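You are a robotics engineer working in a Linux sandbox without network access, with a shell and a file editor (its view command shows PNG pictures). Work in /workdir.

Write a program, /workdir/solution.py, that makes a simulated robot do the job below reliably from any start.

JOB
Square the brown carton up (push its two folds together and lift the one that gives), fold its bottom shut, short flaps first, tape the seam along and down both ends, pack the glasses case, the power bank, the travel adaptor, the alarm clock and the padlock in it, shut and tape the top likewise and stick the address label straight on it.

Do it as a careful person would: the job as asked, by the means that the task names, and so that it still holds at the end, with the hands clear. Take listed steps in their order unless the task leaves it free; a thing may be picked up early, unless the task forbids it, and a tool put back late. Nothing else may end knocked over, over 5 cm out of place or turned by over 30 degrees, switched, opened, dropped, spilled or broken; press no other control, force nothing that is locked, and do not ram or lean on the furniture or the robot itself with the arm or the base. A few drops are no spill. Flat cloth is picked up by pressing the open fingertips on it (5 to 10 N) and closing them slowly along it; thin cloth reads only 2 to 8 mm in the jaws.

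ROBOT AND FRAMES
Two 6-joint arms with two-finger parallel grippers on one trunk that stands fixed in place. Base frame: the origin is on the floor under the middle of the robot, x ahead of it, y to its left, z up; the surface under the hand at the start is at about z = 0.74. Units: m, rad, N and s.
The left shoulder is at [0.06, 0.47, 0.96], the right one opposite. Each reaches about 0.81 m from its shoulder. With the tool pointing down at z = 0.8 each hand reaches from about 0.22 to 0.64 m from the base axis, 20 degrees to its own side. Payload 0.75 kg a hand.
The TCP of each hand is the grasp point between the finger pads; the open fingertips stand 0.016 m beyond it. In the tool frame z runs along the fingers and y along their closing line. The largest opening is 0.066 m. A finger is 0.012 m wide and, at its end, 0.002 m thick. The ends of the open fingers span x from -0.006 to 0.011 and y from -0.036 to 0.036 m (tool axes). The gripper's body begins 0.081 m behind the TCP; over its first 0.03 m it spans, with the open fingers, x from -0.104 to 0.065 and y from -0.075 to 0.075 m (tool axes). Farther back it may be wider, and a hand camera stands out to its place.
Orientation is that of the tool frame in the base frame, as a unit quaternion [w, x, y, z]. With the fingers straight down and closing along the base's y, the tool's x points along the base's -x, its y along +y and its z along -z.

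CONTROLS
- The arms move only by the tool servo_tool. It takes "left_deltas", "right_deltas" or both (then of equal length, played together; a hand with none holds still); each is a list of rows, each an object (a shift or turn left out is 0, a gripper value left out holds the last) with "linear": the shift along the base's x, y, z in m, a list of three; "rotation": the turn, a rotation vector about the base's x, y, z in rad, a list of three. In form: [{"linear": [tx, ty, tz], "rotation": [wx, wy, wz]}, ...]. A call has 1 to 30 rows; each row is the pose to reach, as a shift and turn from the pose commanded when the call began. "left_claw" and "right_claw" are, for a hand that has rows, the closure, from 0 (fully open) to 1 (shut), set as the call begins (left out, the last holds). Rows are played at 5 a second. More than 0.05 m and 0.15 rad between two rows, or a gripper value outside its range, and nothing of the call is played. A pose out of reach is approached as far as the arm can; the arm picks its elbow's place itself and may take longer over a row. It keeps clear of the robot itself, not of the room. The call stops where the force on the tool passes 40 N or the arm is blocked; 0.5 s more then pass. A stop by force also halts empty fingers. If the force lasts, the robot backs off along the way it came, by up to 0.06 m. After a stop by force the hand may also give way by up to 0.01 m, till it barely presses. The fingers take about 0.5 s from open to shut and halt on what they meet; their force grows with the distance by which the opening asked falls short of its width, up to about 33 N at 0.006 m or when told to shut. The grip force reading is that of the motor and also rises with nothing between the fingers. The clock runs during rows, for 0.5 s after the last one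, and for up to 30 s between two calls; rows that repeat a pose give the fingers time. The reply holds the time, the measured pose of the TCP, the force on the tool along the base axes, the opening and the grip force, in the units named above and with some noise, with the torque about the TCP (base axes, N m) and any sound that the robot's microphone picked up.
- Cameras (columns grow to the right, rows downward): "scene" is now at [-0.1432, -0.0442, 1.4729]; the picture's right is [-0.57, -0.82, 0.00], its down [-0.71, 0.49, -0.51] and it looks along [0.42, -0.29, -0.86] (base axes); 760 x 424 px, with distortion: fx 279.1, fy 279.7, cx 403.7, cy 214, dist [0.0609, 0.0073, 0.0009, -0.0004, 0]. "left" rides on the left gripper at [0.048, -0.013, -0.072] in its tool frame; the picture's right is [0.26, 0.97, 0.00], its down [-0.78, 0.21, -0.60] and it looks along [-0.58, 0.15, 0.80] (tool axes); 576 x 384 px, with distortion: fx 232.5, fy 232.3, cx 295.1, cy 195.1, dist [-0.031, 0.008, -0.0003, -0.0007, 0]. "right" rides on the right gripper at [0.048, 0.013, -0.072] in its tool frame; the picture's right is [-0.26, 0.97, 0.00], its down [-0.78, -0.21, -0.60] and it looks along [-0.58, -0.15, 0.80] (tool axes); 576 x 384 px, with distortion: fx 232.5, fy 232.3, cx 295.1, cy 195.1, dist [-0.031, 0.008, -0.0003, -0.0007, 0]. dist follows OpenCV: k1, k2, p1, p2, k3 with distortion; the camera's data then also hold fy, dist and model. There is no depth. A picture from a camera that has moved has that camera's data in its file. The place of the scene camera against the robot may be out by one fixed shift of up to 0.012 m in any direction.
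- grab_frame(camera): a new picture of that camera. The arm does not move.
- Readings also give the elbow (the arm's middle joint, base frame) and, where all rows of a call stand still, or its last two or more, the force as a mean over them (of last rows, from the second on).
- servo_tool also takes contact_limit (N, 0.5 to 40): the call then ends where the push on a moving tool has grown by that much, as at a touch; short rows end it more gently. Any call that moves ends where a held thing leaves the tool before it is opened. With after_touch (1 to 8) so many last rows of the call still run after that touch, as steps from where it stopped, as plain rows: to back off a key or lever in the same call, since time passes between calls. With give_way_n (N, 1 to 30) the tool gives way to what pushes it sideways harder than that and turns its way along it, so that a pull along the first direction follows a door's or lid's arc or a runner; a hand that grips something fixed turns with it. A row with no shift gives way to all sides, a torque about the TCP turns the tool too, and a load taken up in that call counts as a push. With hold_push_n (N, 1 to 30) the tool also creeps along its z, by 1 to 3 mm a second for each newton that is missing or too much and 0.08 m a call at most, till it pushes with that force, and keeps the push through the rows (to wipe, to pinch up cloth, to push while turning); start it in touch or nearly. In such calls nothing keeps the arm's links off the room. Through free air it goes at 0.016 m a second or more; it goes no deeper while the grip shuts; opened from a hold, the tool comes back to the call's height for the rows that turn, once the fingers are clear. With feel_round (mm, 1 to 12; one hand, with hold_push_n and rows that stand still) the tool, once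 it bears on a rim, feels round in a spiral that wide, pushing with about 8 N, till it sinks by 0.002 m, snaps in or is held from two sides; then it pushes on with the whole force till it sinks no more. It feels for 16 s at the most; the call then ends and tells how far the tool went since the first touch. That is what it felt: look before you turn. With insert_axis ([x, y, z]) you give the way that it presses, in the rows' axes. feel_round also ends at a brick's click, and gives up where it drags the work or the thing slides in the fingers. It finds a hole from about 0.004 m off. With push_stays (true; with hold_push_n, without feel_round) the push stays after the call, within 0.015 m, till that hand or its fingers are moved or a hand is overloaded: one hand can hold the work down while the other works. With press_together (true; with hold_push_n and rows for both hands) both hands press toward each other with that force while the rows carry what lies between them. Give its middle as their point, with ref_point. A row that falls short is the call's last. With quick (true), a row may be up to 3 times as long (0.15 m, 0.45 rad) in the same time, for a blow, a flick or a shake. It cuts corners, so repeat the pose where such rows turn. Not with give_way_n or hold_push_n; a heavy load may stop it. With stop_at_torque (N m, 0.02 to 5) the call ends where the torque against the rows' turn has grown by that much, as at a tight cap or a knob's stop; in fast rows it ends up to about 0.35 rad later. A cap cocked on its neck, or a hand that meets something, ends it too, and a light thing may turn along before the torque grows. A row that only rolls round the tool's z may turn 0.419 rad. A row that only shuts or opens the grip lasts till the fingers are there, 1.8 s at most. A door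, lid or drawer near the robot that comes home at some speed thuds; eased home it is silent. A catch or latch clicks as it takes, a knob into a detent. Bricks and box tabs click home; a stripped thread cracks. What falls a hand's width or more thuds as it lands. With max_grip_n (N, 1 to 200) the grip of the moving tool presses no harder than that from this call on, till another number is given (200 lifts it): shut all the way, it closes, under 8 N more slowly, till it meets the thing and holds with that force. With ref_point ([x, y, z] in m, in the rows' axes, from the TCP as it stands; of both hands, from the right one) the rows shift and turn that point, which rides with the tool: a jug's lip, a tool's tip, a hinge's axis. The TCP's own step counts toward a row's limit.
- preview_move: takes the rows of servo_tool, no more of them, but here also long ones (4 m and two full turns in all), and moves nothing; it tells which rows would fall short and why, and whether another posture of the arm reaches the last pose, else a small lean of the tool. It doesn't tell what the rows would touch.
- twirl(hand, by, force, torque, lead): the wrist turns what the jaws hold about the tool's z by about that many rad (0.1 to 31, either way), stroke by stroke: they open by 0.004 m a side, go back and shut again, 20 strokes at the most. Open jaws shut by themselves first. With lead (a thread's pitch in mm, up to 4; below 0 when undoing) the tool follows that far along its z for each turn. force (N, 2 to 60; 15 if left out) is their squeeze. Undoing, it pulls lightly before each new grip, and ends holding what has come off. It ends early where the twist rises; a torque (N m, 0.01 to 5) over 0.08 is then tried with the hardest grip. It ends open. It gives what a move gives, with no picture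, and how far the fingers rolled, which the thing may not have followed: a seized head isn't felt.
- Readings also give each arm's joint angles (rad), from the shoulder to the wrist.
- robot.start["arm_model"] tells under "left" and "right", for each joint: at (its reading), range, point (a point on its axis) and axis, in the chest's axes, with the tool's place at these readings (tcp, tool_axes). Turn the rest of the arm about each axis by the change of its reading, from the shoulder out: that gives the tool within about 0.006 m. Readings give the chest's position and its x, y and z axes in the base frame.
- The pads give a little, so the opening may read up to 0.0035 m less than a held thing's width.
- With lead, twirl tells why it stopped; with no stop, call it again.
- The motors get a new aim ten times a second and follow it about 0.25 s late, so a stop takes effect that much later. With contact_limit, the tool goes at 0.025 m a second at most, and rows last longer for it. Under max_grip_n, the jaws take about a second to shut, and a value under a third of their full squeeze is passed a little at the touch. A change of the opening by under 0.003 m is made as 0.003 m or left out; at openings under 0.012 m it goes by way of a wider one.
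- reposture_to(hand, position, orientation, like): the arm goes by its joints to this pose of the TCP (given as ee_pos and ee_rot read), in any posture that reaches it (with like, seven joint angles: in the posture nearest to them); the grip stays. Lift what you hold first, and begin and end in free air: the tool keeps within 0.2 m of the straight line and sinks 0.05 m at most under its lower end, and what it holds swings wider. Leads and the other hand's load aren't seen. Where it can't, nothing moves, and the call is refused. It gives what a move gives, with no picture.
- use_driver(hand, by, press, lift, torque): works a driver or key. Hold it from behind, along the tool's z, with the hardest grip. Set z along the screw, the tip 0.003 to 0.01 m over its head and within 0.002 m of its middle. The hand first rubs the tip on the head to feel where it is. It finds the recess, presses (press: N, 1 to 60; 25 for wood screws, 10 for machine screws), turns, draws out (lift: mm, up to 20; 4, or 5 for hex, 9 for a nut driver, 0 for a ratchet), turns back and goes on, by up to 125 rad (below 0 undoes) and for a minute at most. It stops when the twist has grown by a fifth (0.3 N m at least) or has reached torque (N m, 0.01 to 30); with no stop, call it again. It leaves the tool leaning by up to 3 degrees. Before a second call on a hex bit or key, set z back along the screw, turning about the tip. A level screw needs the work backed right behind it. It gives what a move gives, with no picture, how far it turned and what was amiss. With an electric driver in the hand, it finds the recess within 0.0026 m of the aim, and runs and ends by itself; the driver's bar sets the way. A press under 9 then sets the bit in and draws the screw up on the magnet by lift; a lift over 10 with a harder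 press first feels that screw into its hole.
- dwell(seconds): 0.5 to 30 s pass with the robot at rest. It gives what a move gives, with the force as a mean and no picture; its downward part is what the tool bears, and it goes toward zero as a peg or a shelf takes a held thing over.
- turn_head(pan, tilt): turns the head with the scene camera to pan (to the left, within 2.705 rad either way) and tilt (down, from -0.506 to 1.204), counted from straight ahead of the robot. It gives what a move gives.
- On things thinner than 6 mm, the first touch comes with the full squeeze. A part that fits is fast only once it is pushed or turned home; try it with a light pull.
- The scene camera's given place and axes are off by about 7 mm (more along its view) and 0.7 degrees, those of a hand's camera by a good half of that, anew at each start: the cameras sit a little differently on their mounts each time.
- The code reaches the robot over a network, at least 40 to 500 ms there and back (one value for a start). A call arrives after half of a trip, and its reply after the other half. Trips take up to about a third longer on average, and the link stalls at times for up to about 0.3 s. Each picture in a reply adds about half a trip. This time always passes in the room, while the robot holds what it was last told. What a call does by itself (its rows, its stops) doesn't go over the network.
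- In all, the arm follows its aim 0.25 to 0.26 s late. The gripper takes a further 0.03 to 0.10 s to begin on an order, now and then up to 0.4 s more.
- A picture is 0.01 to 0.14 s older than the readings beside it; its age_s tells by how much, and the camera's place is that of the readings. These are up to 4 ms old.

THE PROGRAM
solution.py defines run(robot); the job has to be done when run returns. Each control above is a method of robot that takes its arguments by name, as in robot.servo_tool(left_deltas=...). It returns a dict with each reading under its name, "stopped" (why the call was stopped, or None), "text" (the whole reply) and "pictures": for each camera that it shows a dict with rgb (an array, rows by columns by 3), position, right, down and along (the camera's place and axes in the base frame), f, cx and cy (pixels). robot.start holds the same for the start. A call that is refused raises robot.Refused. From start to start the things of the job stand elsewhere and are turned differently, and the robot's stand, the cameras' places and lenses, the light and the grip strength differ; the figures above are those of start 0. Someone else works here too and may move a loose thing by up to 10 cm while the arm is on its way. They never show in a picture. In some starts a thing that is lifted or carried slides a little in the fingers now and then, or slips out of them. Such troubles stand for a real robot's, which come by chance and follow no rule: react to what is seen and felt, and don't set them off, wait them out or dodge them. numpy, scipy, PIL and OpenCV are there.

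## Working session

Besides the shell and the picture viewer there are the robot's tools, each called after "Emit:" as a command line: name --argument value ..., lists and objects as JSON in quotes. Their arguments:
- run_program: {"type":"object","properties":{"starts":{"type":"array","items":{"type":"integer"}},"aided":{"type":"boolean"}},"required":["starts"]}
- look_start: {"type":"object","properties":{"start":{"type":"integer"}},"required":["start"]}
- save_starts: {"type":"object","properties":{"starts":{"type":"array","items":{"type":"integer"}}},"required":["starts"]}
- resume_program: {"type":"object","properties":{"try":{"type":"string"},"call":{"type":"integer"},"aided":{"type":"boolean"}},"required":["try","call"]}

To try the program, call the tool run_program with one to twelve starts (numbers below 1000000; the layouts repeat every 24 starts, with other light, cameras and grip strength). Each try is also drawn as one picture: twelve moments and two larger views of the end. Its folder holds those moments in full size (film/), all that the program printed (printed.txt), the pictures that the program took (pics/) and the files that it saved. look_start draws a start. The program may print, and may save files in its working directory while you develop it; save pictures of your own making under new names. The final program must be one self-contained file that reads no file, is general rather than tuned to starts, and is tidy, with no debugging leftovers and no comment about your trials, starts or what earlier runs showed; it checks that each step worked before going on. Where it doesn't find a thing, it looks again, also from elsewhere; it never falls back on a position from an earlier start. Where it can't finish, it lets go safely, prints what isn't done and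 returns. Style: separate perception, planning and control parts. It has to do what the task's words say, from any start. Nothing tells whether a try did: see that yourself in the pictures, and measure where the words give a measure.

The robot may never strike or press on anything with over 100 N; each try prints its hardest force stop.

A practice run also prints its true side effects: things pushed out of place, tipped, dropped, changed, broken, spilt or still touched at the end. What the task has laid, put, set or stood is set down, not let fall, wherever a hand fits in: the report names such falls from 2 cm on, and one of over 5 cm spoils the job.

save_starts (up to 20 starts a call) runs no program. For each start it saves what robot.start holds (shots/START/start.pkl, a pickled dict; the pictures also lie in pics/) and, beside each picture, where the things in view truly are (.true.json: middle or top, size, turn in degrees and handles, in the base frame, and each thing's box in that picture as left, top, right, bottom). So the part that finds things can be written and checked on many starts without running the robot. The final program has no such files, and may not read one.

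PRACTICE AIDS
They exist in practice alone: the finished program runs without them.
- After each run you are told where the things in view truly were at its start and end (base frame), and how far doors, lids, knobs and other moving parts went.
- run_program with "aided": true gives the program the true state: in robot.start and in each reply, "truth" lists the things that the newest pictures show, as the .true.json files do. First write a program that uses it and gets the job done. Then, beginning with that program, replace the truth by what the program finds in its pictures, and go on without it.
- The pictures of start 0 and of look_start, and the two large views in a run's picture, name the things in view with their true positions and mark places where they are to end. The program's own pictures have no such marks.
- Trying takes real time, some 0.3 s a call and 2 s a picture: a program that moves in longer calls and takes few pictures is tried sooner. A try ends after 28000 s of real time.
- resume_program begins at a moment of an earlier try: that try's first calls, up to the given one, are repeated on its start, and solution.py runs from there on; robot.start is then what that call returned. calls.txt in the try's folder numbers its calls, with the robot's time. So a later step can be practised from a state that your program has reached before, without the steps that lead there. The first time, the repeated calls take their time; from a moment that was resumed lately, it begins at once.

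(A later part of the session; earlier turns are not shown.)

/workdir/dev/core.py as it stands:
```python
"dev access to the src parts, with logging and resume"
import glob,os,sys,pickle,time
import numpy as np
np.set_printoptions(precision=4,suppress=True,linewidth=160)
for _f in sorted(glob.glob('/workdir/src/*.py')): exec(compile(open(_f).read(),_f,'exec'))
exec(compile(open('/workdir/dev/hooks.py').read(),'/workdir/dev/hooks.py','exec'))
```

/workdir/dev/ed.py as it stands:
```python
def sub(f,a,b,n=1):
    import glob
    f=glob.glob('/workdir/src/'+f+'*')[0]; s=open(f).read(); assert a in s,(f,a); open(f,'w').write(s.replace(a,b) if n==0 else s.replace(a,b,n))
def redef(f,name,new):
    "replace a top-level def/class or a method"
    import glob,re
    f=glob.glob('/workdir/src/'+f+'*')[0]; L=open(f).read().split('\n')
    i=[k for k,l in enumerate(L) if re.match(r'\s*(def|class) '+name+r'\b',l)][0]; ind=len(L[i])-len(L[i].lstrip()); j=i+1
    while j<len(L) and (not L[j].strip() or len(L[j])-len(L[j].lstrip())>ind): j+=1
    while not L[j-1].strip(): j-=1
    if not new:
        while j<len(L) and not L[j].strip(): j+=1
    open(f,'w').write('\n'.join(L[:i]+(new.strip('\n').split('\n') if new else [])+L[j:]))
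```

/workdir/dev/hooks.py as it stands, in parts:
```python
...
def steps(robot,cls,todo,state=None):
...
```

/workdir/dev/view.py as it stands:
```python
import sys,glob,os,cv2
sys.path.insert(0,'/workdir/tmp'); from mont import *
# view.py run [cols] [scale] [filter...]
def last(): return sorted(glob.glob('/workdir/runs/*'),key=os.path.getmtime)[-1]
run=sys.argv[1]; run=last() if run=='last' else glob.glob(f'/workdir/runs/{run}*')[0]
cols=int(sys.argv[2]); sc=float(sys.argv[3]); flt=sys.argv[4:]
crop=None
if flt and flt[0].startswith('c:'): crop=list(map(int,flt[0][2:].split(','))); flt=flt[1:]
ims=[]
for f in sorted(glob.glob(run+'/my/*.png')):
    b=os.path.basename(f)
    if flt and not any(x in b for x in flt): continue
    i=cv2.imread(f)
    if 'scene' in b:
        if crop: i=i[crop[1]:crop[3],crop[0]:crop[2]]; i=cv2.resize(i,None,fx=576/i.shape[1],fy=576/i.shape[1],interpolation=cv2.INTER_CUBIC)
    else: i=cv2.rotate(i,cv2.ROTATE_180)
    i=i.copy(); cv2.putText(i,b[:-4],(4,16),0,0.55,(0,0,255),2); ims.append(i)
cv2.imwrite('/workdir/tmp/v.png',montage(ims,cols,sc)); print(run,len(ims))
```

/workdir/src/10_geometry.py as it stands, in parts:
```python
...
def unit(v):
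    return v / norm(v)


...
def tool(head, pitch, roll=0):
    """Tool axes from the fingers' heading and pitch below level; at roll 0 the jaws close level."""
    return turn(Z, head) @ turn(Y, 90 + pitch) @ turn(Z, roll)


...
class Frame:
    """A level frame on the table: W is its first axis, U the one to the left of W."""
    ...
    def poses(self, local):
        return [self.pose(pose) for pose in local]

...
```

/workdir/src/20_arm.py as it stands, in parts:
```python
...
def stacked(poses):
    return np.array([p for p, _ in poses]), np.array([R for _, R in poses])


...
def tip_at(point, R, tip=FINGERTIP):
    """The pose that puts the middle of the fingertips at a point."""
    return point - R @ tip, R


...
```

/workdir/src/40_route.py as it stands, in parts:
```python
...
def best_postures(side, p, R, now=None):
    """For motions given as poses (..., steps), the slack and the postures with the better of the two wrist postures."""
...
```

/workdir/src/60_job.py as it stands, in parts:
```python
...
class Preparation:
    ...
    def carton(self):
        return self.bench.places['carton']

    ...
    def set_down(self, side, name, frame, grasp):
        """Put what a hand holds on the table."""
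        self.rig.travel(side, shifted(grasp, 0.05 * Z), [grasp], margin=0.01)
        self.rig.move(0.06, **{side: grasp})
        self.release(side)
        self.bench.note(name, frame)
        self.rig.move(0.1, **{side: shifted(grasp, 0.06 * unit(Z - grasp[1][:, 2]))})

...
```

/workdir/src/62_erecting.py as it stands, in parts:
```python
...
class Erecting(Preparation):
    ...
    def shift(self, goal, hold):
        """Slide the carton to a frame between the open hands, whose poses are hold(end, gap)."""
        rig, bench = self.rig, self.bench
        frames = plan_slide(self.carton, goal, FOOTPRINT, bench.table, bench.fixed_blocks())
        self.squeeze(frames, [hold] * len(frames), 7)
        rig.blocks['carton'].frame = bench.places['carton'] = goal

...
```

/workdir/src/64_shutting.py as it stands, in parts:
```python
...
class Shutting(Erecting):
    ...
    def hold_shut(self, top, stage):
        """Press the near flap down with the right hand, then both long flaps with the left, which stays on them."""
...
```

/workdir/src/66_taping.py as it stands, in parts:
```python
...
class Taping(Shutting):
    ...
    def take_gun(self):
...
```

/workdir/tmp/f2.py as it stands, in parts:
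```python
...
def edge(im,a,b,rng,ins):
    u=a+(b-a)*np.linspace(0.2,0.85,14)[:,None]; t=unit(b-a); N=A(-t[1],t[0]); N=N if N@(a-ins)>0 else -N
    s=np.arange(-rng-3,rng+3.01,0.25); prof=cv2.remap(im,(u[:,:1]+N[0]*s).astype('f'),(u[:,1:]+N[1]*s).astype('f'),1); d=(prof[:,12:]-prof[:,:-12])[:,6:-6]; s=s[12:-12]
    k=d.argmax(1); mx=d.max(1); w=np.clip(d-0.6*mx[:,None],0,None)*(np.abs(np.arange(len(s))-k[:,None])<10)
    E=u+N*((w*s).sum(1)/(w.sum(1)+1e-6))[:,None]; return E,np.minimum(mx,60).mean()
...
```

Emit:
resume_program --try "094_start14" --call 175 --aided true

```text
start 14: the program ran to its end; ended at 702 s after 105 calls; force stops 0; side effects: post carton back bottom is still touched; post carton front bottom is still touched; picture: runs/097_start14/film.png
truly, at the start (base frame, m): brown carton middle [0.497, -0.145, 0.742], turned -90.0 degrees; glasses case middle [0.437, 0.213, 0.757], turned -2.0 degrees; brown carton inside top [0.455, -0.145, 0.841], turned -90.0 degrees; power bank middle [0.427, 0.128, 0.751], turned 3.0 degrees; travel adaptor middle [0.559, 0.03, 0.759], turned -88.0 degrees; alarm clock middle [0.487, 0.043, 0.752], turned -95.0 degrees; padlock middle [0.41, 0.307, 0.749], turned -45.0 degrees; address label middle [0.63, 0.168, 0.815], turned -90.0 degrees; brown carton left bottom flap middle [0.403, -0.117, 0.749], turned to 0.0 degrees (shut 90.0, open 0.0); brown carton front bottom flap middle [0.399, -0.145, 0.742], turned to 0.0 degrees (shut 90.0, open 0.0); label feeder middle [0.648, 0.168, 0.777], turned -90.0 degrees; brown carton left wall middle [0.497, -0.117, 0.749], turned to 2.0 degrees (shut 90.0, open 0.0); brown carton back bottom flap middle [0.399, -0.34, 0.752], turned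 to 0.0 degrees (shut 90.0, open 0.0); brown carton right bottom flap middle [0.403, -0.368, 0.745], turned to -0.0 degrees (shut 90.0, open 0.0)
truly, at the end (base frame, m): brown carton middle [0.348, -0.288, 0.886], turned -60.0 degrees; glasses case middle [0.437, 0.213, 0.757], turned -2.0 degrees; brown carton inside top [0.434, -0.238, 0.929], turned -60.0 degrees; power bank middle [0.503, 0.319, 0.751], turned 0.0 degrees; travel adaptor middle [0.613, 0.315, 0.759], turned -153.0 degrees; alarm clock middle [0.44, -0.669, 0.752], turned -97.0 degrees; padlock middle [0.41, 0.307, 0.749], turned -45.0 degrees; address label middle [0.63, 0.168, 0.815], turned -90.0 degrees; brown carton left bottom flap middle [0.396, -0.171, 0.931], turned to 90.0 degrees (shut 90.0, open 0.0); brown carton left wall middle [0.371, -0.128, 0.886], turned to 90.2 degrees (shut 90.0, open 0.0); brown carton back bottom flap middle [0.477, -0.213, 0.934], turned to 90.2 degrees (shut 90.0, open 0.0); brown carton front bottom flap middle [0.391, -0.263, 0.934], turned to 90.2 degrees (shut 90.0, open 0.0); brown carton left top flap middle [0.371, -0.128, 0.793], turned to -0.0 degrees (shut 90.0, open 0.0); brown carton right bottom flap middle [0.472, -0.305, 0.931], turned to 90.0 degrees (shut 90.0, open 0.0); brown carton front top flap middle [0.35, -0.287, 0.789], turned to 2.6 degrees (shut 90.0, open 0.0); label feeder middle [0.648, 0.168, 0.777], turned -90.0 degrees
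truly, parts that move: brown carton left bottom flap turns from 90 (shut) to 0 (open) degrees: 0 at the start, 0 to 105.2 on the way, 90 at the end; brown carton front bottom flap turns from 90 (shut) to 0 (open) degrees: 0 at the start, -1.7 to 90.3 on the way, 90.2 at the end; brown carton left wall turns from 90 (shut) to 0 (open) degrees: 2 at the start, 2 to 90.4 on the way, 90.2 at the end; brown carton back bottom flap turns from 90 (shut) to 0 (open) degrees: 0 at the start, -4.3 to 90.2 on the way, 90.2 at the end; brown carton right bottom flap turns from 90 (shut) to 0 (open) degrees: -0 at the start, -0 to 125.6 on the way, 90 at the end; brown carton left top flap turns from 90 (shut) to 0 (open) degrees: 0 at the start, 0 to 0 on the way, -0 at the end; brown carton back wall turns from 90 (shut) to 0 (open) degrees: 92.5 at the start, 89.6 to 92.9 on the way, 89.8 at the end; brown carton front top flap turns from 90 (shut) to 0 (open) degrees: 0.4 at the start, -2.7 to 7 on the way, 2.6 at the end
```

```bash
cd /workdir; dev/sum 097 . 220
```

```text
== 097_start14
STEP replan 175
{'tape bottom': (0.4000, -0.2550, 30.0), 'shut bottom': (0.4400, -0.2250, 22.0), 'stand up': (0.4400, -0.2100, 14.0), 'square': (0.4800, -0.1050, 2.0), 'turn over': (0.4300, -0.2250, 14.0), 'pack': (0.4000, -0.2550, 2.0)
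STEP fold 175
FIT 178 (0.4291, -0.1971, 22.0) [87.8 -0.5 -0.1  1.9  1.8] 0.81 | T [0.332, -0.233, 0.886] yaw 22.0 tilt 90 
FIT 191 (0.4291, -0.1927, 24.5) [88.  -2.  97.  -0.8 70.5] 0.74 | T [0.337, -0.233, 0.886] yaw 24.0 tilt 90 leftB=103.8 frontB=-1.4 left=88.2 backB=-1.1 rightB=74.7 frontT=-1.3 back=91.8 right=88.2
FIT 196 (0.4291, -0.1930, 24.3) [88.1 -2.8 90.   0.1 90.3] 0.68 | T [0.335, -0.233, 0.886] yaw 24.0 tilt 90 leftB=95.7 frontB=-1.4 left=88 backB=-1.1 rightB=96.1 back=92 backT=0.7
FIT 212 (0.4313, -0.1927, 24.3) [87.9 -2.7 81.1 40.  84.6] 0.85 | T [0.338, -0.232, 0.886] yaw 24.0 tilt 90 frontB=-1.4
FIT 227 (0.4291, -0.1907, 24.6) [90.  43.9 82.  40.1 82.4] 0.82 | T [0.335, -0.235, 0.886] yaw 24.0 tilt 90 
STEP f 227
STEP hold 227
FIT 230 (0.4290, -0.1907, 24.6) [90.  43.9 82.  40.1 82.4] 0.83 | T [0.335, -0.235, 0.886] yaw 24.0 tilt 90 
  T [0.335, -0.235, 0.886] yaw 24.0 tilt 90 leftB=87.1 frontB=44.1 left=90.1 backB=38.8 rightB=87.4 frontT=1.2 back=89.9
  T [0.336, -0.235, 0.886] yaw 24.0 tilt 90 leftB=87 frontB=43.9 left=90.1 backB=38.8 rightB=87.3 frontT=1.2 back=89.9
  T [0.338, -0.245, 0.886] yaw 25.0 tilt 90 leftB=87 frontB=43.9 left=90.1 backB=38.8 rightB=87.3 frontT=1.2 back=89.9
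  T [0.34, -0.254, 0.886] yaw 26.0 tilt 90 leftB=87 frontB=43.8 left=90.1 backB=38.8 rightB=87.3 frontT=1.2 back=89.9
  T [0.343, -0.263, 0.886] yaw 27.0 tilt 90 leftB=87 frontB=43.8 left=90.1 backB=38.8 rightB=87.3 frontT=1.2 back=89.9
  T [0.345, -0.271, 0.886] yaw 28.0 tilt 90 leftB=87 frontB=43.7 left=90.1 backB=38.8 rightB=87.3 frontT=1.2 back=89.9 backT=1.3
  T [0.347, -0.279, 0.886] yaw 29.0 tilt 90 leftB=87 frontB=43.7 left=90.1 backB=38.8 rightB=87.3 frontT=1.2 back=89.9 backT=1.3
  T [0.349, -0.286, 0.886] yaw 30.0 tilt 90 leftB=87 frontB=43.7 left=90.1 backB=38.8 rightB=87.3 frontT=1.2 back=89.9 backT=1.3
  T [0.349, -0.287, 0.886] yaw 30.0 tilt 90 leftB=87 frontB=43.6 left=90.1 backB=38.8 rightB=87.3 frontT=1.2 back=89.9 backT=1.3
FIT 255 (0.4376, -0.2341, 30.4) [89.9 42.7 81.6 39.2 82. ] 0.8 | T [0.349, -0.287, 0.886] yaw 30.0 tilt 90 frontB=43.6
  T [0.349, -0.287, 0.886] yaw 30.0 tilt 90 leftB=87 frontB=43.6 left=90.1 backB=38.8 rightB=87.3 frontT=1.2 back=89.9 backT=1.3
  T [0.35, -0.286, 0.886] yaw 30.0 tilt 90 leftB=88.1 frontB=60.6 left=90.2 backB=38.8 rightB=88.4 frontT=1 back=89.8 backT=1.4
  T [0.351, -0.286, 0.886] yaw 30.0 tilt 90 leftB=89.1 frontB=77.2 left=90.2 backB=38.8 rightB=89.2 back=89.8 backT=1.9
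  T [0.355, -0.284, 0.886] yaw 30.0 tilt 90 leftB=90 frontB=90.2 left=90.2 backB=38.8 rightB=90 frontT=-1.9 back=89.8 backT=4.2
FIT 266 (0.4407, -0.2318, 30.1) [90.4 90.2 90.  38.6 90.3] 0.7 | T [0.355, -0.284, 0.886] yaw 30.0 tilt 90 leftB=90 frontB=90.2 left=90.2 backB=38.8 rightB=90 frontT=-2 back=89.8 backT=4.3
  T [0.355, -0.284, 0.886] yaw 30.0 tilt 90 leftB=90 frontB=90.2 left=90.2 backB=38.8 rightB=90 frontT=-2 back=89.8 backT=4.3
  T [0.355, -0.284, 0.886] yaw 30.0 tilt 90 leftB=90 frontB=90.2 left=90.2 backB=66.2 rightB=90 frontT=-2 back=89.8 backT=4.3
  T [0.355, -0.284, 0.886] yaw 30.0 tilt 90 leftB=90 frontB=90.2 left=90.2 backB=81 rightB=90 frontT=-1.9 back=89.8 backT=4.3
  T [0.355, -0.284, 0.886] yaw 30.0 tilt 90 leftB=90 frontB=90.2 left=90.2 backB=90.2 rightB=90 frontT=-1.9 backT=4.3
  T [0.348, -0.288, 0.886] yaw 30.0 tilt 90 leftB=90 frontB=90.2 left=90.2 backB=90.2 frontT=2.6
FIT 280 (0.4346, -0.2353, 30.4) [89.5 89.4 90.  90.2 90.7] 0.63 | T [0.348, -0.288, 0.886] yaw 30.0 tilt 90 leftB=90 frontB=90.2 left=90.2 backB=90.2 rightB=90 frontT=2.6
DONE 280
```

```bash
cd /workdir; awk '/^FIT 230/,/^FIT 255/' runs/097*/log.txt | grep -E '^\[' | cut -c1-120; python3 dev/view.py last 3 0.8 c:250,100,560,330 235 241 247 251 266 280
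```

```text
[231 t=625] l p=[ 0.353 -0.028  0.902] e=[-3  1  2] re=[0 0 0] f=[-5  8  4] op=0.066
[232 t=631] r p=[ 0.502 -0.347  0.906] e=[1 2 1] re=[0 0 0] f=[-12   0   0] op=0.0657
[233 t=633] l p=[ 0.37  -0.059  0.901] e=[0 2 1] re=[0 0 0] f=[-8 12  3] op=0.066
[233 t=633] r p=[ 0.487 -0.319  0.905] e=[ 1 -2  0] re=[0 0 0] f=[16 -1 -3] op=0.0657
[235 t=635] l p=[ 0.371 -0.06   0.9  ] e=[1 1 0] re=[0 0 0] f=[-8 16  5] op=0.066
[235 t=635] r p=[ 0.487 -0.32   0.904] e=[ 0 -4  0] re=[0 0 0] f=[16 -6 -3] op=0.0657
[236 t=636] l p=[ 0.371 -0.06   0.901] e=[1 1 0] re=[0 0 0] f=[-8 17  3] op=0.066
[236 t=636] r p=[ 0.487 -0.321  0.904] e=[ 0 -4  0] re=[0 0 0] f=[17 -7 -4] op=0.0657
[238 t=638] l p=[ 0.364 -0.073  0.903] e=[1 0 3] re=[0 0 0] f=[-9 19  3] op=0.066
[238 t=638] r p=[ 0.484 -0.331  0.905] e=[ 0 -5  0] re=[0 0 0] f=[13 -6 -5] op=0.0657
[240 t=639] l p=[ 0.357 -0.084  0.903] e=[1 1 2] re=[0 0 0] f=[-9 20  3] op=0.066
[240 t=639] r p=[ 0.481 -0.34   0.905] e=[ 0 -4  1] re=[ 0  0 -1] f=[12 -7 -4] op=0.0657
[242 t=641] l p=[ 0.349 -0.096  0.903] e=[0 0 3] re=[0 0 0] f=[-8 20  4] op=0.066
[242 t=641] r p=[ 0.479 -0.35   0.905] e=[ 1 -4  1] re=[0 0 0] f=[10 -6 -4] op=0.0657
[244 t=643] l p=[ 0.342 -0.108  0.904] e=[0 1 3] re=[-1  0  0] f=[-10  19   3] op=0.066
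[244 t=643] r p=[ 0.476 -0.359  0.905] e=[ 1 -4  1] re=[0 0 0] f=[14 -6 -4] op=0.0657
[246 t=645] l p=[ 0.334 -0.12   0.903] e=[-1  0  3] re=[ 0 -1  0] f=[-9 20  3] op=0.066
[246 t=645] r p=[ 0.472 -0.37   0.905] e=[ 0 -4  1] re=[0 0 0] f=[ 8 -6 -4] op=0.0657
[248 t=647] l p=[ 0.328 -0.131  0.904] e=[-1  0  4] re=[0 0 0] f=[-8 19  4] op=0.066
[248 t=647] r p=[ 0.47  -0.378  0.905] e=[ 0 -4  1] re=[0 0 0] f=[14 -7 -5] op=0.0657
[250 t=648] l p=[ 0.328 -0.132  0.902] e=[-1  0  2] re=[0 0 0] f=[-6 12  3] op=0.066
[250 t=648] r p=[ 0.469 -0.379  0.905] e=[ 0 -4  1] re=[0 0 0] f=[ 4 -2 -4] op=0.0657
[251 t=650] l p=[ 0.312 -0.101  0.9  ] e=[1 1 0] re=[0 0 0] f=[  5 -12  -6] op=0.066
[251 t=650] r p=[ 0.487 -0.406  0.906] e=[ 0 -1  2] re=[0 0 0] f=[-12   2   1] op=0.0657
[253 t=657] l p=[0.178 0.616 1.09 ] e=[2 0 0] re=[0 0 0] f=[1 5 5] op=0.066
[254 t=663] r p=[ 0.177 -0.616  1.089] e=[ 1 -1  0] re=[0 0 0] f=[ 2 -2  5] op=0.0657
/workdir/runs/097_start14 4
```

View /workdir/tmp/v.png

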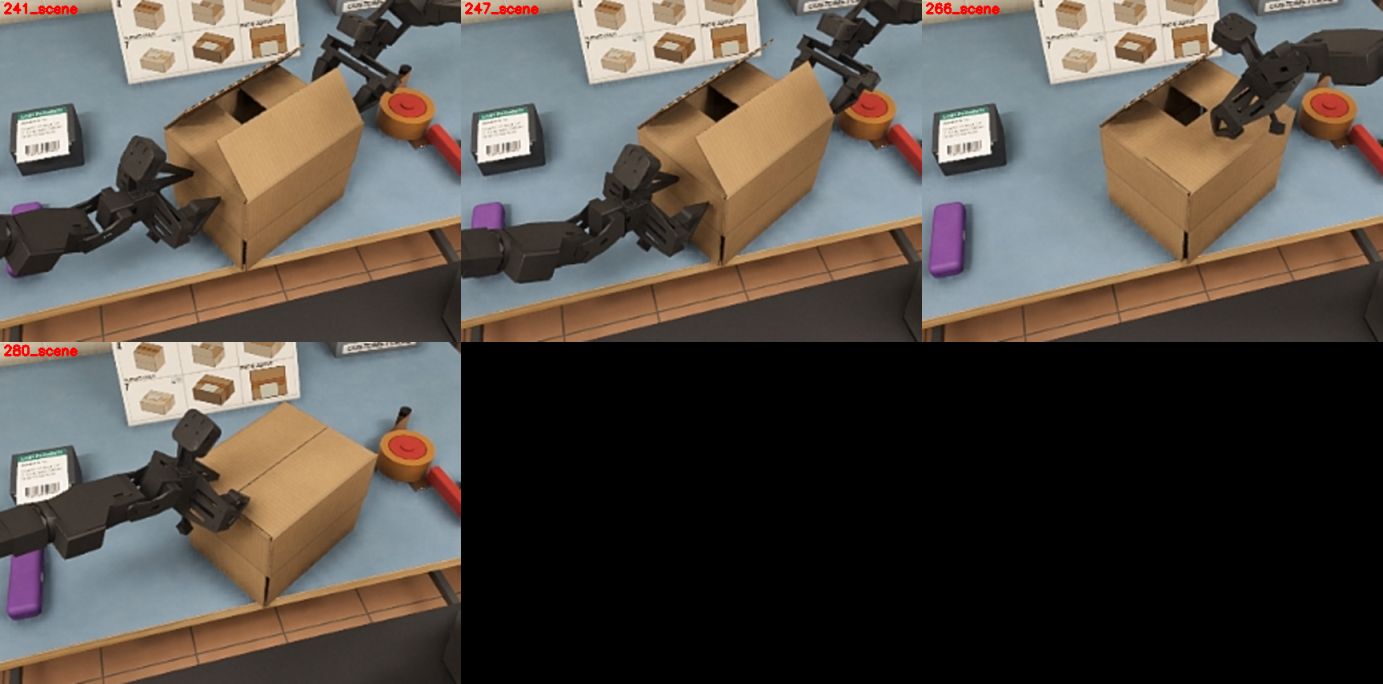

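```bash
cd /workdir; cat > tmp/t7.py <<'EOF'
import sys; sys.path.insert(0,'/workdir/dev')
from core import *
S=[(0.38,-0.27,30),(0.40,-0.25,30),(0.44,-0.25,26),(0.44,-0.22,22),(0.48,-0.15,14),(0.37,-0.27,14),(0.41,-0.25,6),(0.48,-0.19,18),(0.42,-0.28,14)]
def cage(top,end,a,pitch,gap=0):
    # a: heading off the U axis
    mid=vec(end*(HALF_W+BOARD/2-0.033*cos(a)),end*(HALF_U+BOARD/2-0.033*sin(a)),top-0.03)
    R=tool(-90*end-a,pitch); return tip_at(mid-gap*unit(R[:,2]*(1,1,0)),R)
for top in (HIGH_TOP,LOW_TOP):
  for side,end in END_OF.items():
    for a in (25,40):
      for pitch in ((10,20,35,50) if end>0 else (30,45,60)):
        r=[best_postures(side,*stacked(Frame(*s).poses([cage(top,end,a,pitch,0.04),cage(top,end,a,pitch)])))[0] for s in S]
        print(f'{top:.2f}',side[0],a,pitch,' '.join(f'{float(x):5.2f}' for x in r))
EOF
python3 tmp/t7.py
```

```text
0.94 l 25 10  0.42  0.43  0.29  0.29  0.10  0.20 -0.52  0.12 -0.44
0.94 l 25 20  0.46  0.47  0.32  0.33  0.06  0.18 -0.52  0.06 -0.52
0.94 l 25 35  0.45  0.48  0.15  0.19 -0.12 -0.05 -0.52 -0.18 -0.52
0.94 l 25 50  0.11  0.16 -0.52 -0.22 -0.52 -0.52 -0.52 -0.52 -0.52
0.94 l 40 10  0.27  0.27 -0.13 -0.18 -0.52 -0.52 -0.52 -0.52 -0.52
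0.94 l 40 20  0.31  0.32 -0.22 -0.26 -0.52 -0.52 -0.52 -0.52 -0.52
0.94 l 40 35  0.14  0.16 -0.52 -0.52 -0.52 -0.52 -0.52 -0.52 -0.52
0.94 l 40 50 -0.39 -0.28 -0.52 -0.52 -0.52 -0.52 -0.52 -0.52 -0.52
0.94 r 25 30  0.59  0.63  0.69  0.69  0.76  0.53  0.59  0.76  0.61
0.94 r 25 45  0.73  0.79  0.85  0.90  1.03  0.70  0.67  0.99  0.82
0.94 r 25 60  0.93  0.98  0.99  1.08  1.05  0.75  0.74  1.03  0.92
0.94 r 40 30  0.59  0.63  0.68  0.68  0.73  0.48  0.40  0.78  0.61
0.94 r 40 45  0.81  0.87  0.94  0.86  0.83  0.53  0.49  0.91  0.70
0.94 r 40 60  0.89  0.94  1.02  0.94  0.98  0.61  0.60  1.02  0.77
0.84 l 25 10  0.19  0.20  0.07  0.07 -0.09 -0.02 -0.52 -0.08 -0.52
0.84 l 25 20  0.26  0.27  0.13  0.14 -0.01  0.05 -0.52 -0.01 -0.52
0.84 l 25 35  0.30  0.31  0.16  0.18 -0.06  0.00 -0.52 -0.11 -0.52
0.84 l 25 50  0.22  0.26 -0.17 -0.04 -0.42 -0.52 -0.52 -0.52 -0.52
0.84 l 40 10  0.06  0.06 -0.36 -0.52 -0.52 -0.52 -0.52 -0.52 -0.52
0.84 l 40 20  0.12  0.12 -0.33 -0.40 -0.52 -0.52 -0.52 -0.52 -0.52
0.84 l 40 35  0.16  0.16 -0.52 -0.52 -0.52 -0.52 -0.52 -0.52 -0.52
0.84 l 40 50 -0.13 -0.07 -0.52 -0.52 -0.52 -0.52 -0.52 -0.52 -0.52
0.84 r 25 30  0.46  0.48  0.49  0.59  0.68  0.65  0.61  0.64  0.61
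0.84 r 25 45  0.67  0.68  0.69  0.79  0.80  0.63  0.60  0.76  0.81
0.84 r 25 60  0.74  0.80  0.84  0.89  0.85  0.63  0.62  0.83  0.82
0.84 r 40 30  0.62  0.64  0.67  0.75  0.72  0.46  0.38  0.73  0.64
0.84 r 40 45  0.78  0.83  0.85  0.79  0.77  0.45  0.40  0.85  0.62
0.84 r 40 60  0.78  0.84  0.92  0.84  0.88  0.47  0.47  0.90  0.65
```

```bash
cd /workdir; cat > tmp/t7.py <<'EOF'
import sys; sys.path.insert(0,'/workdir/dev')
from core import *
S=[(0.38,-0.27,30),(0.40,-0.25,30),(0.44,-0.25,26),(0.44,-0.22,22),(0.48,-0.15,14),(0.37,-0.27,14),(0.41,-0.25,6),(0.48,-0.19,18),(0.42,-0.28,14)]
def hold(top,end,pitch,roll,gap=0):
    return tip_at(vec(0,end*(HALF_U+gap),top-0.03),tool(-90*end,pitch,roll))
for top in (HIGH_TOP,LOW_TOP):
  for side,end in END_OF.items():
    for pitch,roll in ((0,0),(0,90),(0,-90),(20,180),(30,180),(40,180)):
        r=[best_postures(side,*stacked(Frame(*s).poses([hold(top,end,pitch,roll,0.035),hold(top,end,pitch,roll)])))[0] for s in S]
        print(f'{top:.2f}',side[0],pitch,roll,' '.join(f'{float(x):5.2f}' for x in r))
EOF
python3 tmp/t7.py
```

```text
0.94 l 0 0  0.41  0.44  0.40  0.46  0.47  0.42  0.35  0.44  0.33
0.94 l 0 90  0.40  0.43  0.40  0.45  0.46  0.41  0.35  0.43  0.33
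0.94 l 0 -90  0.41  0.43  0.40  0.44  0.46  0.41  0.34  0.42  0.32
0.94 l 20 180  0.43  0.27  0.07  0.41  0.60  0.53  0.47  0.56  0.44
0.94 l 30 180  0.55  0.54 -1.25  0.61  0.64  0.56  0.49  0.58  0.45
0.94 l 40 180  0.42  0.32  0.06  0.51  0.64  0.54  0.42  0.57  0.32
0.94 r 0 0  0.03  0.03  0.05  0.16  0.30  0.24  0.35  0.20  0.19
0.94 r 0 90  0.03  0.03  0.05  0.16  0.28  0.25  0.35  0.18  0.19
0.94 r 0 -90  0.03  0.04  0.05  0.16  0.30  0.25  0.35  0.21  0.19
0.94 r 20 180  0.23  0.23  0.23  0.35  0.44  0.47  0.58  0.35  0.40
0.94 r 30 180  0.34  0.34  0.33  0.45  0.52  0.58  0.68  0.43  0.51
0.94 r 40 180  0.46  0.45  0.43  0.55  0.58  0.68  0.79  0.49  0.61
0.84 l 0 0  0.16  0.19  0.16  0.20  0.21  0.17  0.11  0.18  0.09
0.84 l 0 90  0.15  0.18  0.15  0.19  0.20  0.16  0.10  0.18  0.08
0.84 l 0 -90  0.16  0.18  0.15  0.19  0.20  0.15  0.09  0.17  0.08
0.84 l 20 180  0.27  0.16  0.02  0.27  0.37  0.32  0.26  0.34  0.23
0.84 l 30 180  0.36  0.30  0.09  0.41  0.43  0.36  0.30  0.39  0.27
0.84 l 40 180  0.37 -0.13 -0.06  0.35  0.46  0.37  0.31  0.40  0.26
0.84 r 0 0  0.02 -0.03 -0.10  0.00  0.06  0.23  0.25 -0.04  0.13
0.84 r 0 90  0.01 -0.05 -0.13 -0.02  0.04  0.21  0.23 -0.06  0.11
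0.84 r 0 -90  0.02 -0.03 -0.10  0.00  0.06  0.22  0.24 -0.04  0.13
0.84 r 20 180  0.22  0.17  0.10  0.19  0.24  0.42  0.45  0.15  0.32
0.84 r 30 180  0.33  0.28  0.21  0.30  0.33  0.53  0.55  0.25  0.42
0.84 r 40 180  0.43  0.39  0.32  0.39  0.41  0.63  0.65  0.34  0.52
```

```bash
cd /workdir; cat > tmp/e1.py <<'EOF'
import sys; sys.path.insert(0,'/workdir/dev')
from ed import *
redef('42','beside_standing','''
def beside_standing(top, end, gap=0.0):
    """An open hand on a short wall of the standing carton, upside down, since only that edge of the pads grips."""
    return tip_at(vec(0, end * (HALF_U + BOARD / 2 + gap), top - 0.03), tool(-90 * end, 26, 180))
''')
EOF
python3 tmp/e1.py; cat > solution.py <<'EOF'
import sys; sys.path.insert(0,'/workdir/dev')
from core import *
def br(j): j.shift(j.plan['tape bottom'][1], partial(beside_standing, HIGH_TOP))
def hold(j): j.hold_shut(HIGH_TOP,'tape bottom')
def gun(j): j.take_gun()
def tape(j): j.tape(HIGH_TOP)
def back(j): j.set_down('right',*j.rig.right.taken)
def run(robot): steps(robot,Taping,[br,hold,gun,tape,back,fin],(97,227))
EOF
```

```text
(no output)
```

Emit:
resume_program --try "097_start14" --call 52 --aided true

```text
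start 14: the program ran to its end; ended at 158 s after 0 calls; force stops 0; side effects: none; picture: runs/098_start14/film.png
truly, at the start (base frame, m): brown carton middle [0.497, -0.145, 0.742], turned -90.0 degrees; glasses case middle [0.437, 0.213, 0.757], turned -2.0 degrees; brown carton inside top [0.455, -0.145, 0.841], turned -90.0 degrees; power bank middle [0.427, 0.128, 0.751], turned 3.0 degrees; travel adaptor middle [0.559, 0.03, 0.759], turned -88.0 degrees; alarm clock middle [0.487, 0.043, 0.752], turned -95.0 degrees; padlock middle [0.41, 0.307, 0.749], turned -45.0 degrees; address label middle [0.63, 0.168, 0.815], turned -90.0 degrees; brown carton left bottom flap middle [0.403, -0.117, 0.749], turned to 0.0 degrees (shut 90.0, open 0.0); brown carton front bottom flap middle [0.399, -0.145, 0.742], turned to 0.0 degrees (shut 90.0, open 0.0); label feeder middle [0.648, 0.168, 0.777], turned -90.0 degrees; brown carton left wall middle [0.497, -0.117, 0.749], turned to 2.0 degrees (shut 90.0, open 0.0); brown carton back bottom flap middle [0.399, -0.34, 0.752], turned to 0.0 degrees (shut 90.0, open 0.0); brown carton right bottom flap middle [0.403, -0.368, 0.745], turned to -0.0 degrees (shut 90.0, open 0.0)
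truly, at the end (base frame, m): brown carton middle [0.497, -0.145, 0.742], turned -90.0 degrees; glasses case middle [0.437, 0.213, 0.757], turned -2.0 degrees; brown carton inside top [0.455, -0.145, 0.841], turned -90.0 degrees; power bank middle [0.427, 0.128, 0.751], turned 3.0 degrees; travel adaptor middle [0.559, 0.03, 0.759], turned -88.0 degrees; alarm clock middle [0.487, 0.043, 0.752], turned -95.0 degrees; padlock middle [0.41, 0.307, 0.749], turned -45.0 degrees; address label middle [0.63, 0.168, 0.815], turned -90.0 degrees; label feeder middle [0.648, 0.168, 0.777], turned -90.0 degrees; brown carton left bottom flap middle [0.403, -0.117, 0.749], turned to 0.0 degrees (shut 90.0, open 0.0); brown carton left wall middle [0.497, -0.117, 0.749], turned to 2.0 degrees (shut 90.0, open 0.0); brown carton front bottom flap middle [0.399, -0.145, 0.742], turned to 0.0 degrees (shut 90.0, open 0.0); brown carton left top flap middle [0.591, -0.117, 0.749], turned to 0.0 degrees (shut 90.0, open 0.0); brown carton front top flap middle [0.595, -0.145, 0.742], turned to 0.0 degrees (shut 90.0, open 0.0)
truly, parts that move: brown carton left bottom flap turns from 90 (shut) to 0 (open) degrees: 0 at the start, 0 to 0 on the way, 0 at the end; brown carton front bottom flap turns from 90 (shut) to 0 (open) degrees: 0 at the start, 0 to 0 on the way, 0 at the end; brown carton left wall turns from 90 (shut) to 0 (open) degrees: 2 at the start, 2 to 2 on the way, 2 at the end; brown carton back bottom flap turns from 90 (shut) to 0 (open) degrees: 0 at the start, 0 to 0 on the way, 0 at the end; brown carton right bottom flap turns from 90 (shut) to 0 (open) degrees: -0 at the start, -0 to -0 on the way, -0 at the end; brown carton left top flap turns from 90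 (shut) to 0 (open) degrees: 0 at the start, 0 to 0 on the way, 0 at the end; brown carton front top flap turns from 90 (shut) to 0 (open) degrees: 0 at the start, 0 to 0 on the way, 0 at the end; brown carton back wall turns from 90 (shut) to 0 (open) degrees: 178 at the start, 178 to 178 on the way, 178 at the end
```

Emit:
resume_program --try "097_start14" --call 227 --aided true

```text
start 14: the program ran to its end; ended at 617 s after 0 calls; force stops 0; side effects: none; picture: runs/099_start14/film.png
truly, at the start (base frame, m): brown carton middle [0.497, -0.145, 0.742], turned -90.0 degrees; glasses case middle [0.437, 0.213, 0.757], turned -2.0 degrees; brown carton inside top [0.455, -0.145, 0.841], turned -90.0 degrees; power bank middle [0.427, 0.128, 0.751], turned 3.0 degrees; travel adaptor middle [0.559, 0.03, 0.759], turned -88.0 degrees; alarm clock middle [0.487, 0.043, 0.752], turned -95.0 degrees; padlock middle [0.41, 0.307, 0.749], turned -45.0 degrees; address label middle [0.63, 0.168, 0.815], turned -90.0 degrees; brown carton left bottom flap middle [0.403, -0.117, 0.749], turned to 0.0 degrees (shut 90.0, open 0.0); brown carton front bottom flap middle [0.399, -0.145, 0.742], turned to 0.0 degrees (shut 90.0, open 0.0); label feeder middle [0.648, 0.168, 0.777], turned -90.0 degrees; brown carton left wall middle [0.497, -0.117, 0.749], turned to 2.0 degrees (shut 90.0, open 0.0); brown carton back bottom flap middle [0.399, -0.34, 0.752], turned to 0.0 degrees (shut 90.0, open 0.0); brown carton right bottom flap middle [0.403, -0.368, 0.745], turned to -0.0 degrees (shut 90.0, open 0.0)
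truly, at the end (base frame, m): brown carton middle [0.335, -0.235, 0.886], turned -66.0 degrees; glasses case middle [0.437, 0.213, 0.757], turned -2.0 degrees; power bank middle [0.503, 0.319, 0.751], turned 0.0 degrees; travel adaptor middle [0.613, 0.315, 0.759], turned -153.0 degrees; alarm clock middle [0.44, -0.669, 0.752], turned -97.0 degrees; padlock middle [0.41, 0.307, 0.749], turned -45.0 degrees; address label middle [0.63, 0.168, 0.815], turned -90.0 degrees
truly, parts that move: brown carton left bottom flap turns from 90 (shut) to 0 (open) degrees: 0 at the start, 0 to 105.2 on the way, 87.1 at the end; brown carton front bottom flap turns from 90 (shut) to 0 (open) degrees: 0 at the start, -1.7 to 80.1 on the way, 44.3 at the end; brown carton left wall turns from 90 (shut) to 0 (open) degrees: 2 at the start, 2 to 90.4 on the way, 90.1 at the end; brown carton back bottom flap turns from 90 (shut) to 0 (open) degrees: 0 at the start, -4.3 to 79.7 on the way, 38.8 at the end; brown carton right bottom flap turns from 90 (shut) to 0 (open) degrees: -0 at the start, -0 to 125.6 on the way, 87.4 at the end; brown carton left top flap turns from 90 (shut) to 0 (open) degrees: 0 at the start, 0 to 0 on the way, -0 at the end; brown carton back wall turns from 90 (shut) to 0 (open) degrees: 92.5 at the start, 89.6 to 92.9 on the way, 89.9 at the end; brown carton front top flap turns from 90 (shut) to 0 (open) degrees: 0.4 at the start, -2.7 to 7 on the way, 1.3 at the end
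```

```bash
cd /workdir; dev/sum 099 . 220; cat runs/099*/printed.txt | tail; tail -20 runs/099*/log.txt
```

```text
== 099_start14
STEP br 227
FAILED 227   File "solution.py", line 3, in br
  File "/workdir/src/62_erecting.py", line 106, in shift
  File "/workdir/src/62_erecting.py", line 114, in squeeze
  File "/workdir/src/50_control.py", line 204, in travel
core.Trouble: the left arm does not reach
STEP br 227
FAILED 227   File "solution.py", line 3, in br
    def br(j): j.shift(j.plan['tape bottom'][1], partial(beside_standing, HIGH_TOP))
               ~~~~~~~^^^^^^^^^^^^^^^^^^^^^^^^^^^^^^^^^^^^^^^^^^^^^^^^^^^^^^^^^^^^^^
  File "/workdir/src/62_erecting.py", line 106, in shift
    self.squeeze(frames, [hold] * len(frames), 7)
    ~~~~~~~~~~~~^^^^^^^^^^^^^^^^^^^^^^^^^^^^^^^^^
  File "/workdir/src/62_erecting.py", line 114, in squeeze
    rig.travel(side, frames[0].pose(first(end, 0.035)), ways[side], claw=0)
    ~~~~~~~~~~^^^^^^^^^^^^^^^^^^^^^^^^^^^^^^^^^^^^^^^^^^^^^^^^^^^^^^^^^^^^^
  File "/workdir/src/50_control.py", line 204, in travel
    raise Trouble(f'the {side} arm does not reach')
core.Trouble: the left arm does not reach
```

```bash
cd /workdir; cat > tmp/e1.py <<'EOF'
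import sys; sys.path.insert(0,'/workdir/dev')
from ed import *
redef('42','beside_standing','''
def beside_standing(top, end, gap=0.0):
    """An open hand on a short wall of the standing carton. The pads grip only with their end or their +x edge."""
    return tip_at(vec(0, end * (HALF_U + BOARD / 2 + gap), top - 0.02), tool(-90, 0) if end > 0 else tool(90, 28, 180))
''')
EOF
python3 tmp/e1.py
```

```text
(no output)
```

Emit:
resume_program --try "097_start14" --call 227 --aided true

```text
start 14: the program ran to its end; ended at 734 s after 56 calls; force stops 0; side effects: post carton back bottom is still touched; post carton front bottom is still touched; post gun is still touched; picture: runs/100_start14/film.png
truly, at the start (base frame, m): brown carton middle [0.497, -0.145, 0.742], turned -90.0 degrees; glasses case middle [0.437, 0.213, 0.757], turned -2.0 degrees; brown carton inside top [0.455, -0.145, 0.841], turned -90.0 degrees; power bank middle [0.427, 0.128, 0.751], turned 3.0 degrees; travel adaptor middle [0.559, 0.03, 0.759], turned -88.0 degrees; alarm clock middle [0.487, 0.043, 0.752], turned -95.0 degrees; padlock middle [0.41, 0.307, 0.749], turned -45.0 degrees; address label middle [0.63, 0.168, 0.815], turned -90.0 degrees; brown carton left bottom flap middle [0.403, -0.117, 0.749], turned to 0.0 degrees (shut 90.0, open 0.0); brown carton front bottom flap middle [0.399, -0.145, 0.742], turned to 0.0 degrees (shut 90.0, open 0.0); label feeder middle [0.648, 0.168, 0.777], turned -90.0 degrees; brown carton left wall middle [0.497, -0.117, 0.749], turned to 2.0 degrees (shut 90.0, open 0.0); brown carton back bottom flap middle [0.399, -0.34, 0.752], turned to 0.0 degrees (shut 90.0, open 0.0); brown carton right bottom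 flap middle [0.403, -0.368, 0.745], turned to -0.0 degrees (shut 90.0, open 0.0)
truly, at the end (base frame, m): brown carton middle [0.289, -0.284, 0.9], turned -61.0 degrees; glasses case middle [0.437, 0.213, 0.757], turned -2.0 degrees; brown carton inside top [0.372, -0.23, 0.944], turned -61.0 degrees; power bank middle [0.503, 0.319, 0.751], turned 0.0 degrees; travel adaptor middle [0.613, 0.315, 0.759], turned -153.0 degrees; alarm clock middle [0.441, -0.67, 0.752], turned -97.0 degrees; padlock middle [0.41, 0.307, 0.749], turned -45.0 degrees; address label middle [0.63, 0.168, 0.815], turned -90.0 degrees; brown carton left bottom flap middle [0.335, -0.162, 0.933], turned to 89.6 degrees (shut 90.0, open 0.0); red tape gun middle [0.43, -0.321, 1.109], turned -68.0 degrees; brown carton back bottom flap middle [0.414, -0.204, 0.954], turned to 87.2 degrees (shut 90.0, open 0.0); brown carton left wall middle [0.316, -0.126, 0.881], turned to 90.1 degrees (shut 90.0, open 0.0); brown carton front bottom flap middle [0.327, -0.253, 0.951], turned to 87.5 degrees (shut 90.0, open 0.0); brown carton back wall middle [0.463, -0.187, 0.905], turned to 89.9 degrees (shut 90.0, open 0.0); brown carton right bottom flap middle [0.408, -0.296, 0.96], turned to 89.6 degrees (shut 90.0, open 0.0); brown carton left top flap middle [0.326, -0.14, 0.789], turned to 2.0 degrees (shut 90.0, open 0.0)
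truly, parts that move: brown carton left bottom flap turns from 90 (shut) to 0 (open) degrees: 0 at the start, 0 to 90 on the way, 89.6 at the end; brown carton front bottom flap turns from 90 (shut) to 0 (open) degrees: 0 at the start, 0 to 90.3 on the way, 87.5 at the end; brown carton left wall turns from 90 (shut) to 0 (open) degrees: 2 at the start, 2 to 90.2 on the way, 90.1 at the end; brown carton back bottom flap turns from 90 (shut) to 0 (open) degrees: 0 at the start, 0 to 90.2 on the way, 87.2 at the end; brown carton right bottom flap turns from 90 (shut) to 0 (open) degrees: -0 at the start, -0 to 90 on the way, 89.6 at the end; brown carton left top flap turns from 90 (shut) to 0 (open) degrees: -0 at the start, -0 to 2 on the way, 2 at the end; brown carton back wall turns from 90 (shut) to 0 (open) degrees: 89.9 at the start, 89.8 to 89.9 on the way, 89.9 at the end; brown carton front top flap turns from 90 (shut) to 0 (open) degrees: 1.3 at the start, -1.3 to 2.6 on the way, 2.6 at the end
```

```bash
cd /workdir; dev/sum 100 . 220
```

```text
== 100_start14
STEP br 227
STEP hold 240
FIT 243 (0.3995, -0.2541, 30.3) [89.9 39.5 83.5 40.1 84.3] 0.72 | T [0.311, -0.307, 0.886] yaw 30.0 tilt 90 frontB=43.8 rightB=87.3
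FIT 250 (0.4022, -0.2523, 30.1) [90.4 90.  90.  40.  90.4] 0.64 | T [0.315, -0.305, 0.886] yaw 30.0 tilt 90 leftB=90 frontB=90.2 left=90.2 backB=38.8 rightB=90 frontT=-1.3 back=89.8 backT=3.4
FIT 259 (0.3978, -0.2543, 29.4) [89.7 89.4 90.  89.5 90.4] 0.57 | T [0.303, -0.304, 0.887] yaw 30.0 tilt 89 leftB=90 frontB=90.2 left=90.2 backB=90.2 rightB=90 frontT=2.6 back=89.8 backT=-0.6
STEP gun 259
GUN (0.5117, -0.5689, 4.5) (0.5086, -0.5672, 5.0) None
GUN (0.5117, -0.5689, 4.5) (0.5125, -0.5672, 4.9) None
STEP tape 268
   >> 274 heard: rip
   >> 280 heard: rip
   >> 283 stopped in row 12 (right hand): the arm was blocked; the commanded pose is now the measured one
FAILED 283     ~~~~~~~~^^^^^^^^^^^^^^^^^^^^^^^^^^^^^^^^^^^^^^^^^^^^^^^^^^^^^^^^^^^^^^^^^^
  File "/workdir/dev/hooks.py", line 88, in g
  File "/workdir/src/50_control.py", line 166, in move
  File "/workdir/dev/hooks.py", line 24, in g
  File "/workdir/src/50_control.py", line 148, in play
core.Stopped: stopped in row 12 (right hand): the arm was blocked; the commanded pose is now the measured one
```

```bash
cd /workdir; awk '/^STEP gun/,0' runs/100*/log.txt | grep -E '^\[|>>' | cut -c1-120; ls runs/100*/my; python3 dev/view.py 100 3 0.85 c:250,60,600,320 270 271 272 284 285 286
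```

```text
[260 t=687] r p=[ 0.177 -0.615  1.09 ] e=[2 0 0] re=[0 0 0] f=[ 3 -3  3] op=0.0657
[262 t=693] r p=[ 0.453 -0.59   0.841] e=[1 1 3] re=[ 0 -1  0] f=[ 0 -2  3] op=0.0657
[264 t=695] r p=[ 0.464 -0.59   0.8  ] e=[0 0 0] re=[0 0 0] f=[-4  1  5] op=0.0657
[266 t=697] r p=[ 0.478 -0.589  0.764] e=[2 0 2] re=[0 0 0] f=[-4  3  7] op=0.0657
[267 t=700] r p=[ 0.478 -0.589  0.764] e=[2 0 2] re=[0 0 0] f=[-5  2  6] op=0.022
[268 t=702] r p=[ 0.476 -0.587  0.86 ] e=[ 0  2 -2] re=[0 0 0] f=[  1  -2 -12] op=0.022
[269 t=708] r p=[ 0.57  -0.545  1.   ] e=[0 0 2] re=[0 0 0] f=[-13   7  -4] op=0.022
[273 t=711] r p=[ 0.556 -0.52   0.989] e=[ 0  1 -3] re=[0 0 0] f=[15 -7 -7] op=0.022
[274 t=712] r p=[ 0.549 -0.502  0.99 ] e=[-2  8 -2] re=[1 1 1] f=[16 -9 -7] op=0.022
   >> 274 heard: rip
[275 t=714] r p=[ 0.549 -0.502  1.004] e=[-2  9 -2] re=[1 2 1] f=[  5  -3 -11] op=0.022
[276 t=716] r p=[ 0.544 -0.495  1.032] e=[-2  8 -2] re=[1 2 0] f=[10 -5 -6] op=0.022
[277 t=718] r p=[ 0.532 -0.471  1.078] e=[0 7 0] re=[1 1 0] f=[14 -4 -2] op=0.022
[278 t=721] r p=[ 0.512 -0.44   1.107] e=[-1  5 -1] re=[1 1 0] f=[13 -4 -2] op=0.022
[279 t=724] r p=[ 0.493 -0.41   1.118] e=[ 3 -6 -4] re=[-1  0  0] f=[12 -4  0] op=0.022
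[280 t=726] r p=[ 0.476 -0.383  1.119] e=[  3  -9 -10] re=[-2  1  1] f=[14 -3  0] op=0.022
   >> 280 heard: rip
[281 t=728] r p=[ 0.459 -0.351  1.121] e=[  5 -11  -9] re=[-3  0  1] f=[14 -2  0] op=0.0232
[282 t=730] r p=[ 0.436 -0.311  1.124] e=[ 11 -23  -7] re=[-6 -1  2] f=[13 -6 -2] op=0.0251
[283 t=734] r p=[ 0.422 -0.28   1.134] e=[ 31 -53   3] re=[-11  -3   1] f=[2 0 0] op=0.0248
   >> 283 stopped in row 12 (right hand): the arm was blocked; the commanded pose is now the measured one
243_scene.pkl
243_scene.png
250_scene.pkl
250_scene.png
259_scene.pkl
259_scene.png
261_scene.pkl
261_scene.png
263_right.pkl
263_right.png
265_right.pkl
265_right.png
270_scene.pkl
270_scene.png
271_left.pkl
271_left.png
272_right.pkl
272_right.png
/workdir/runs/100_start14 3
```

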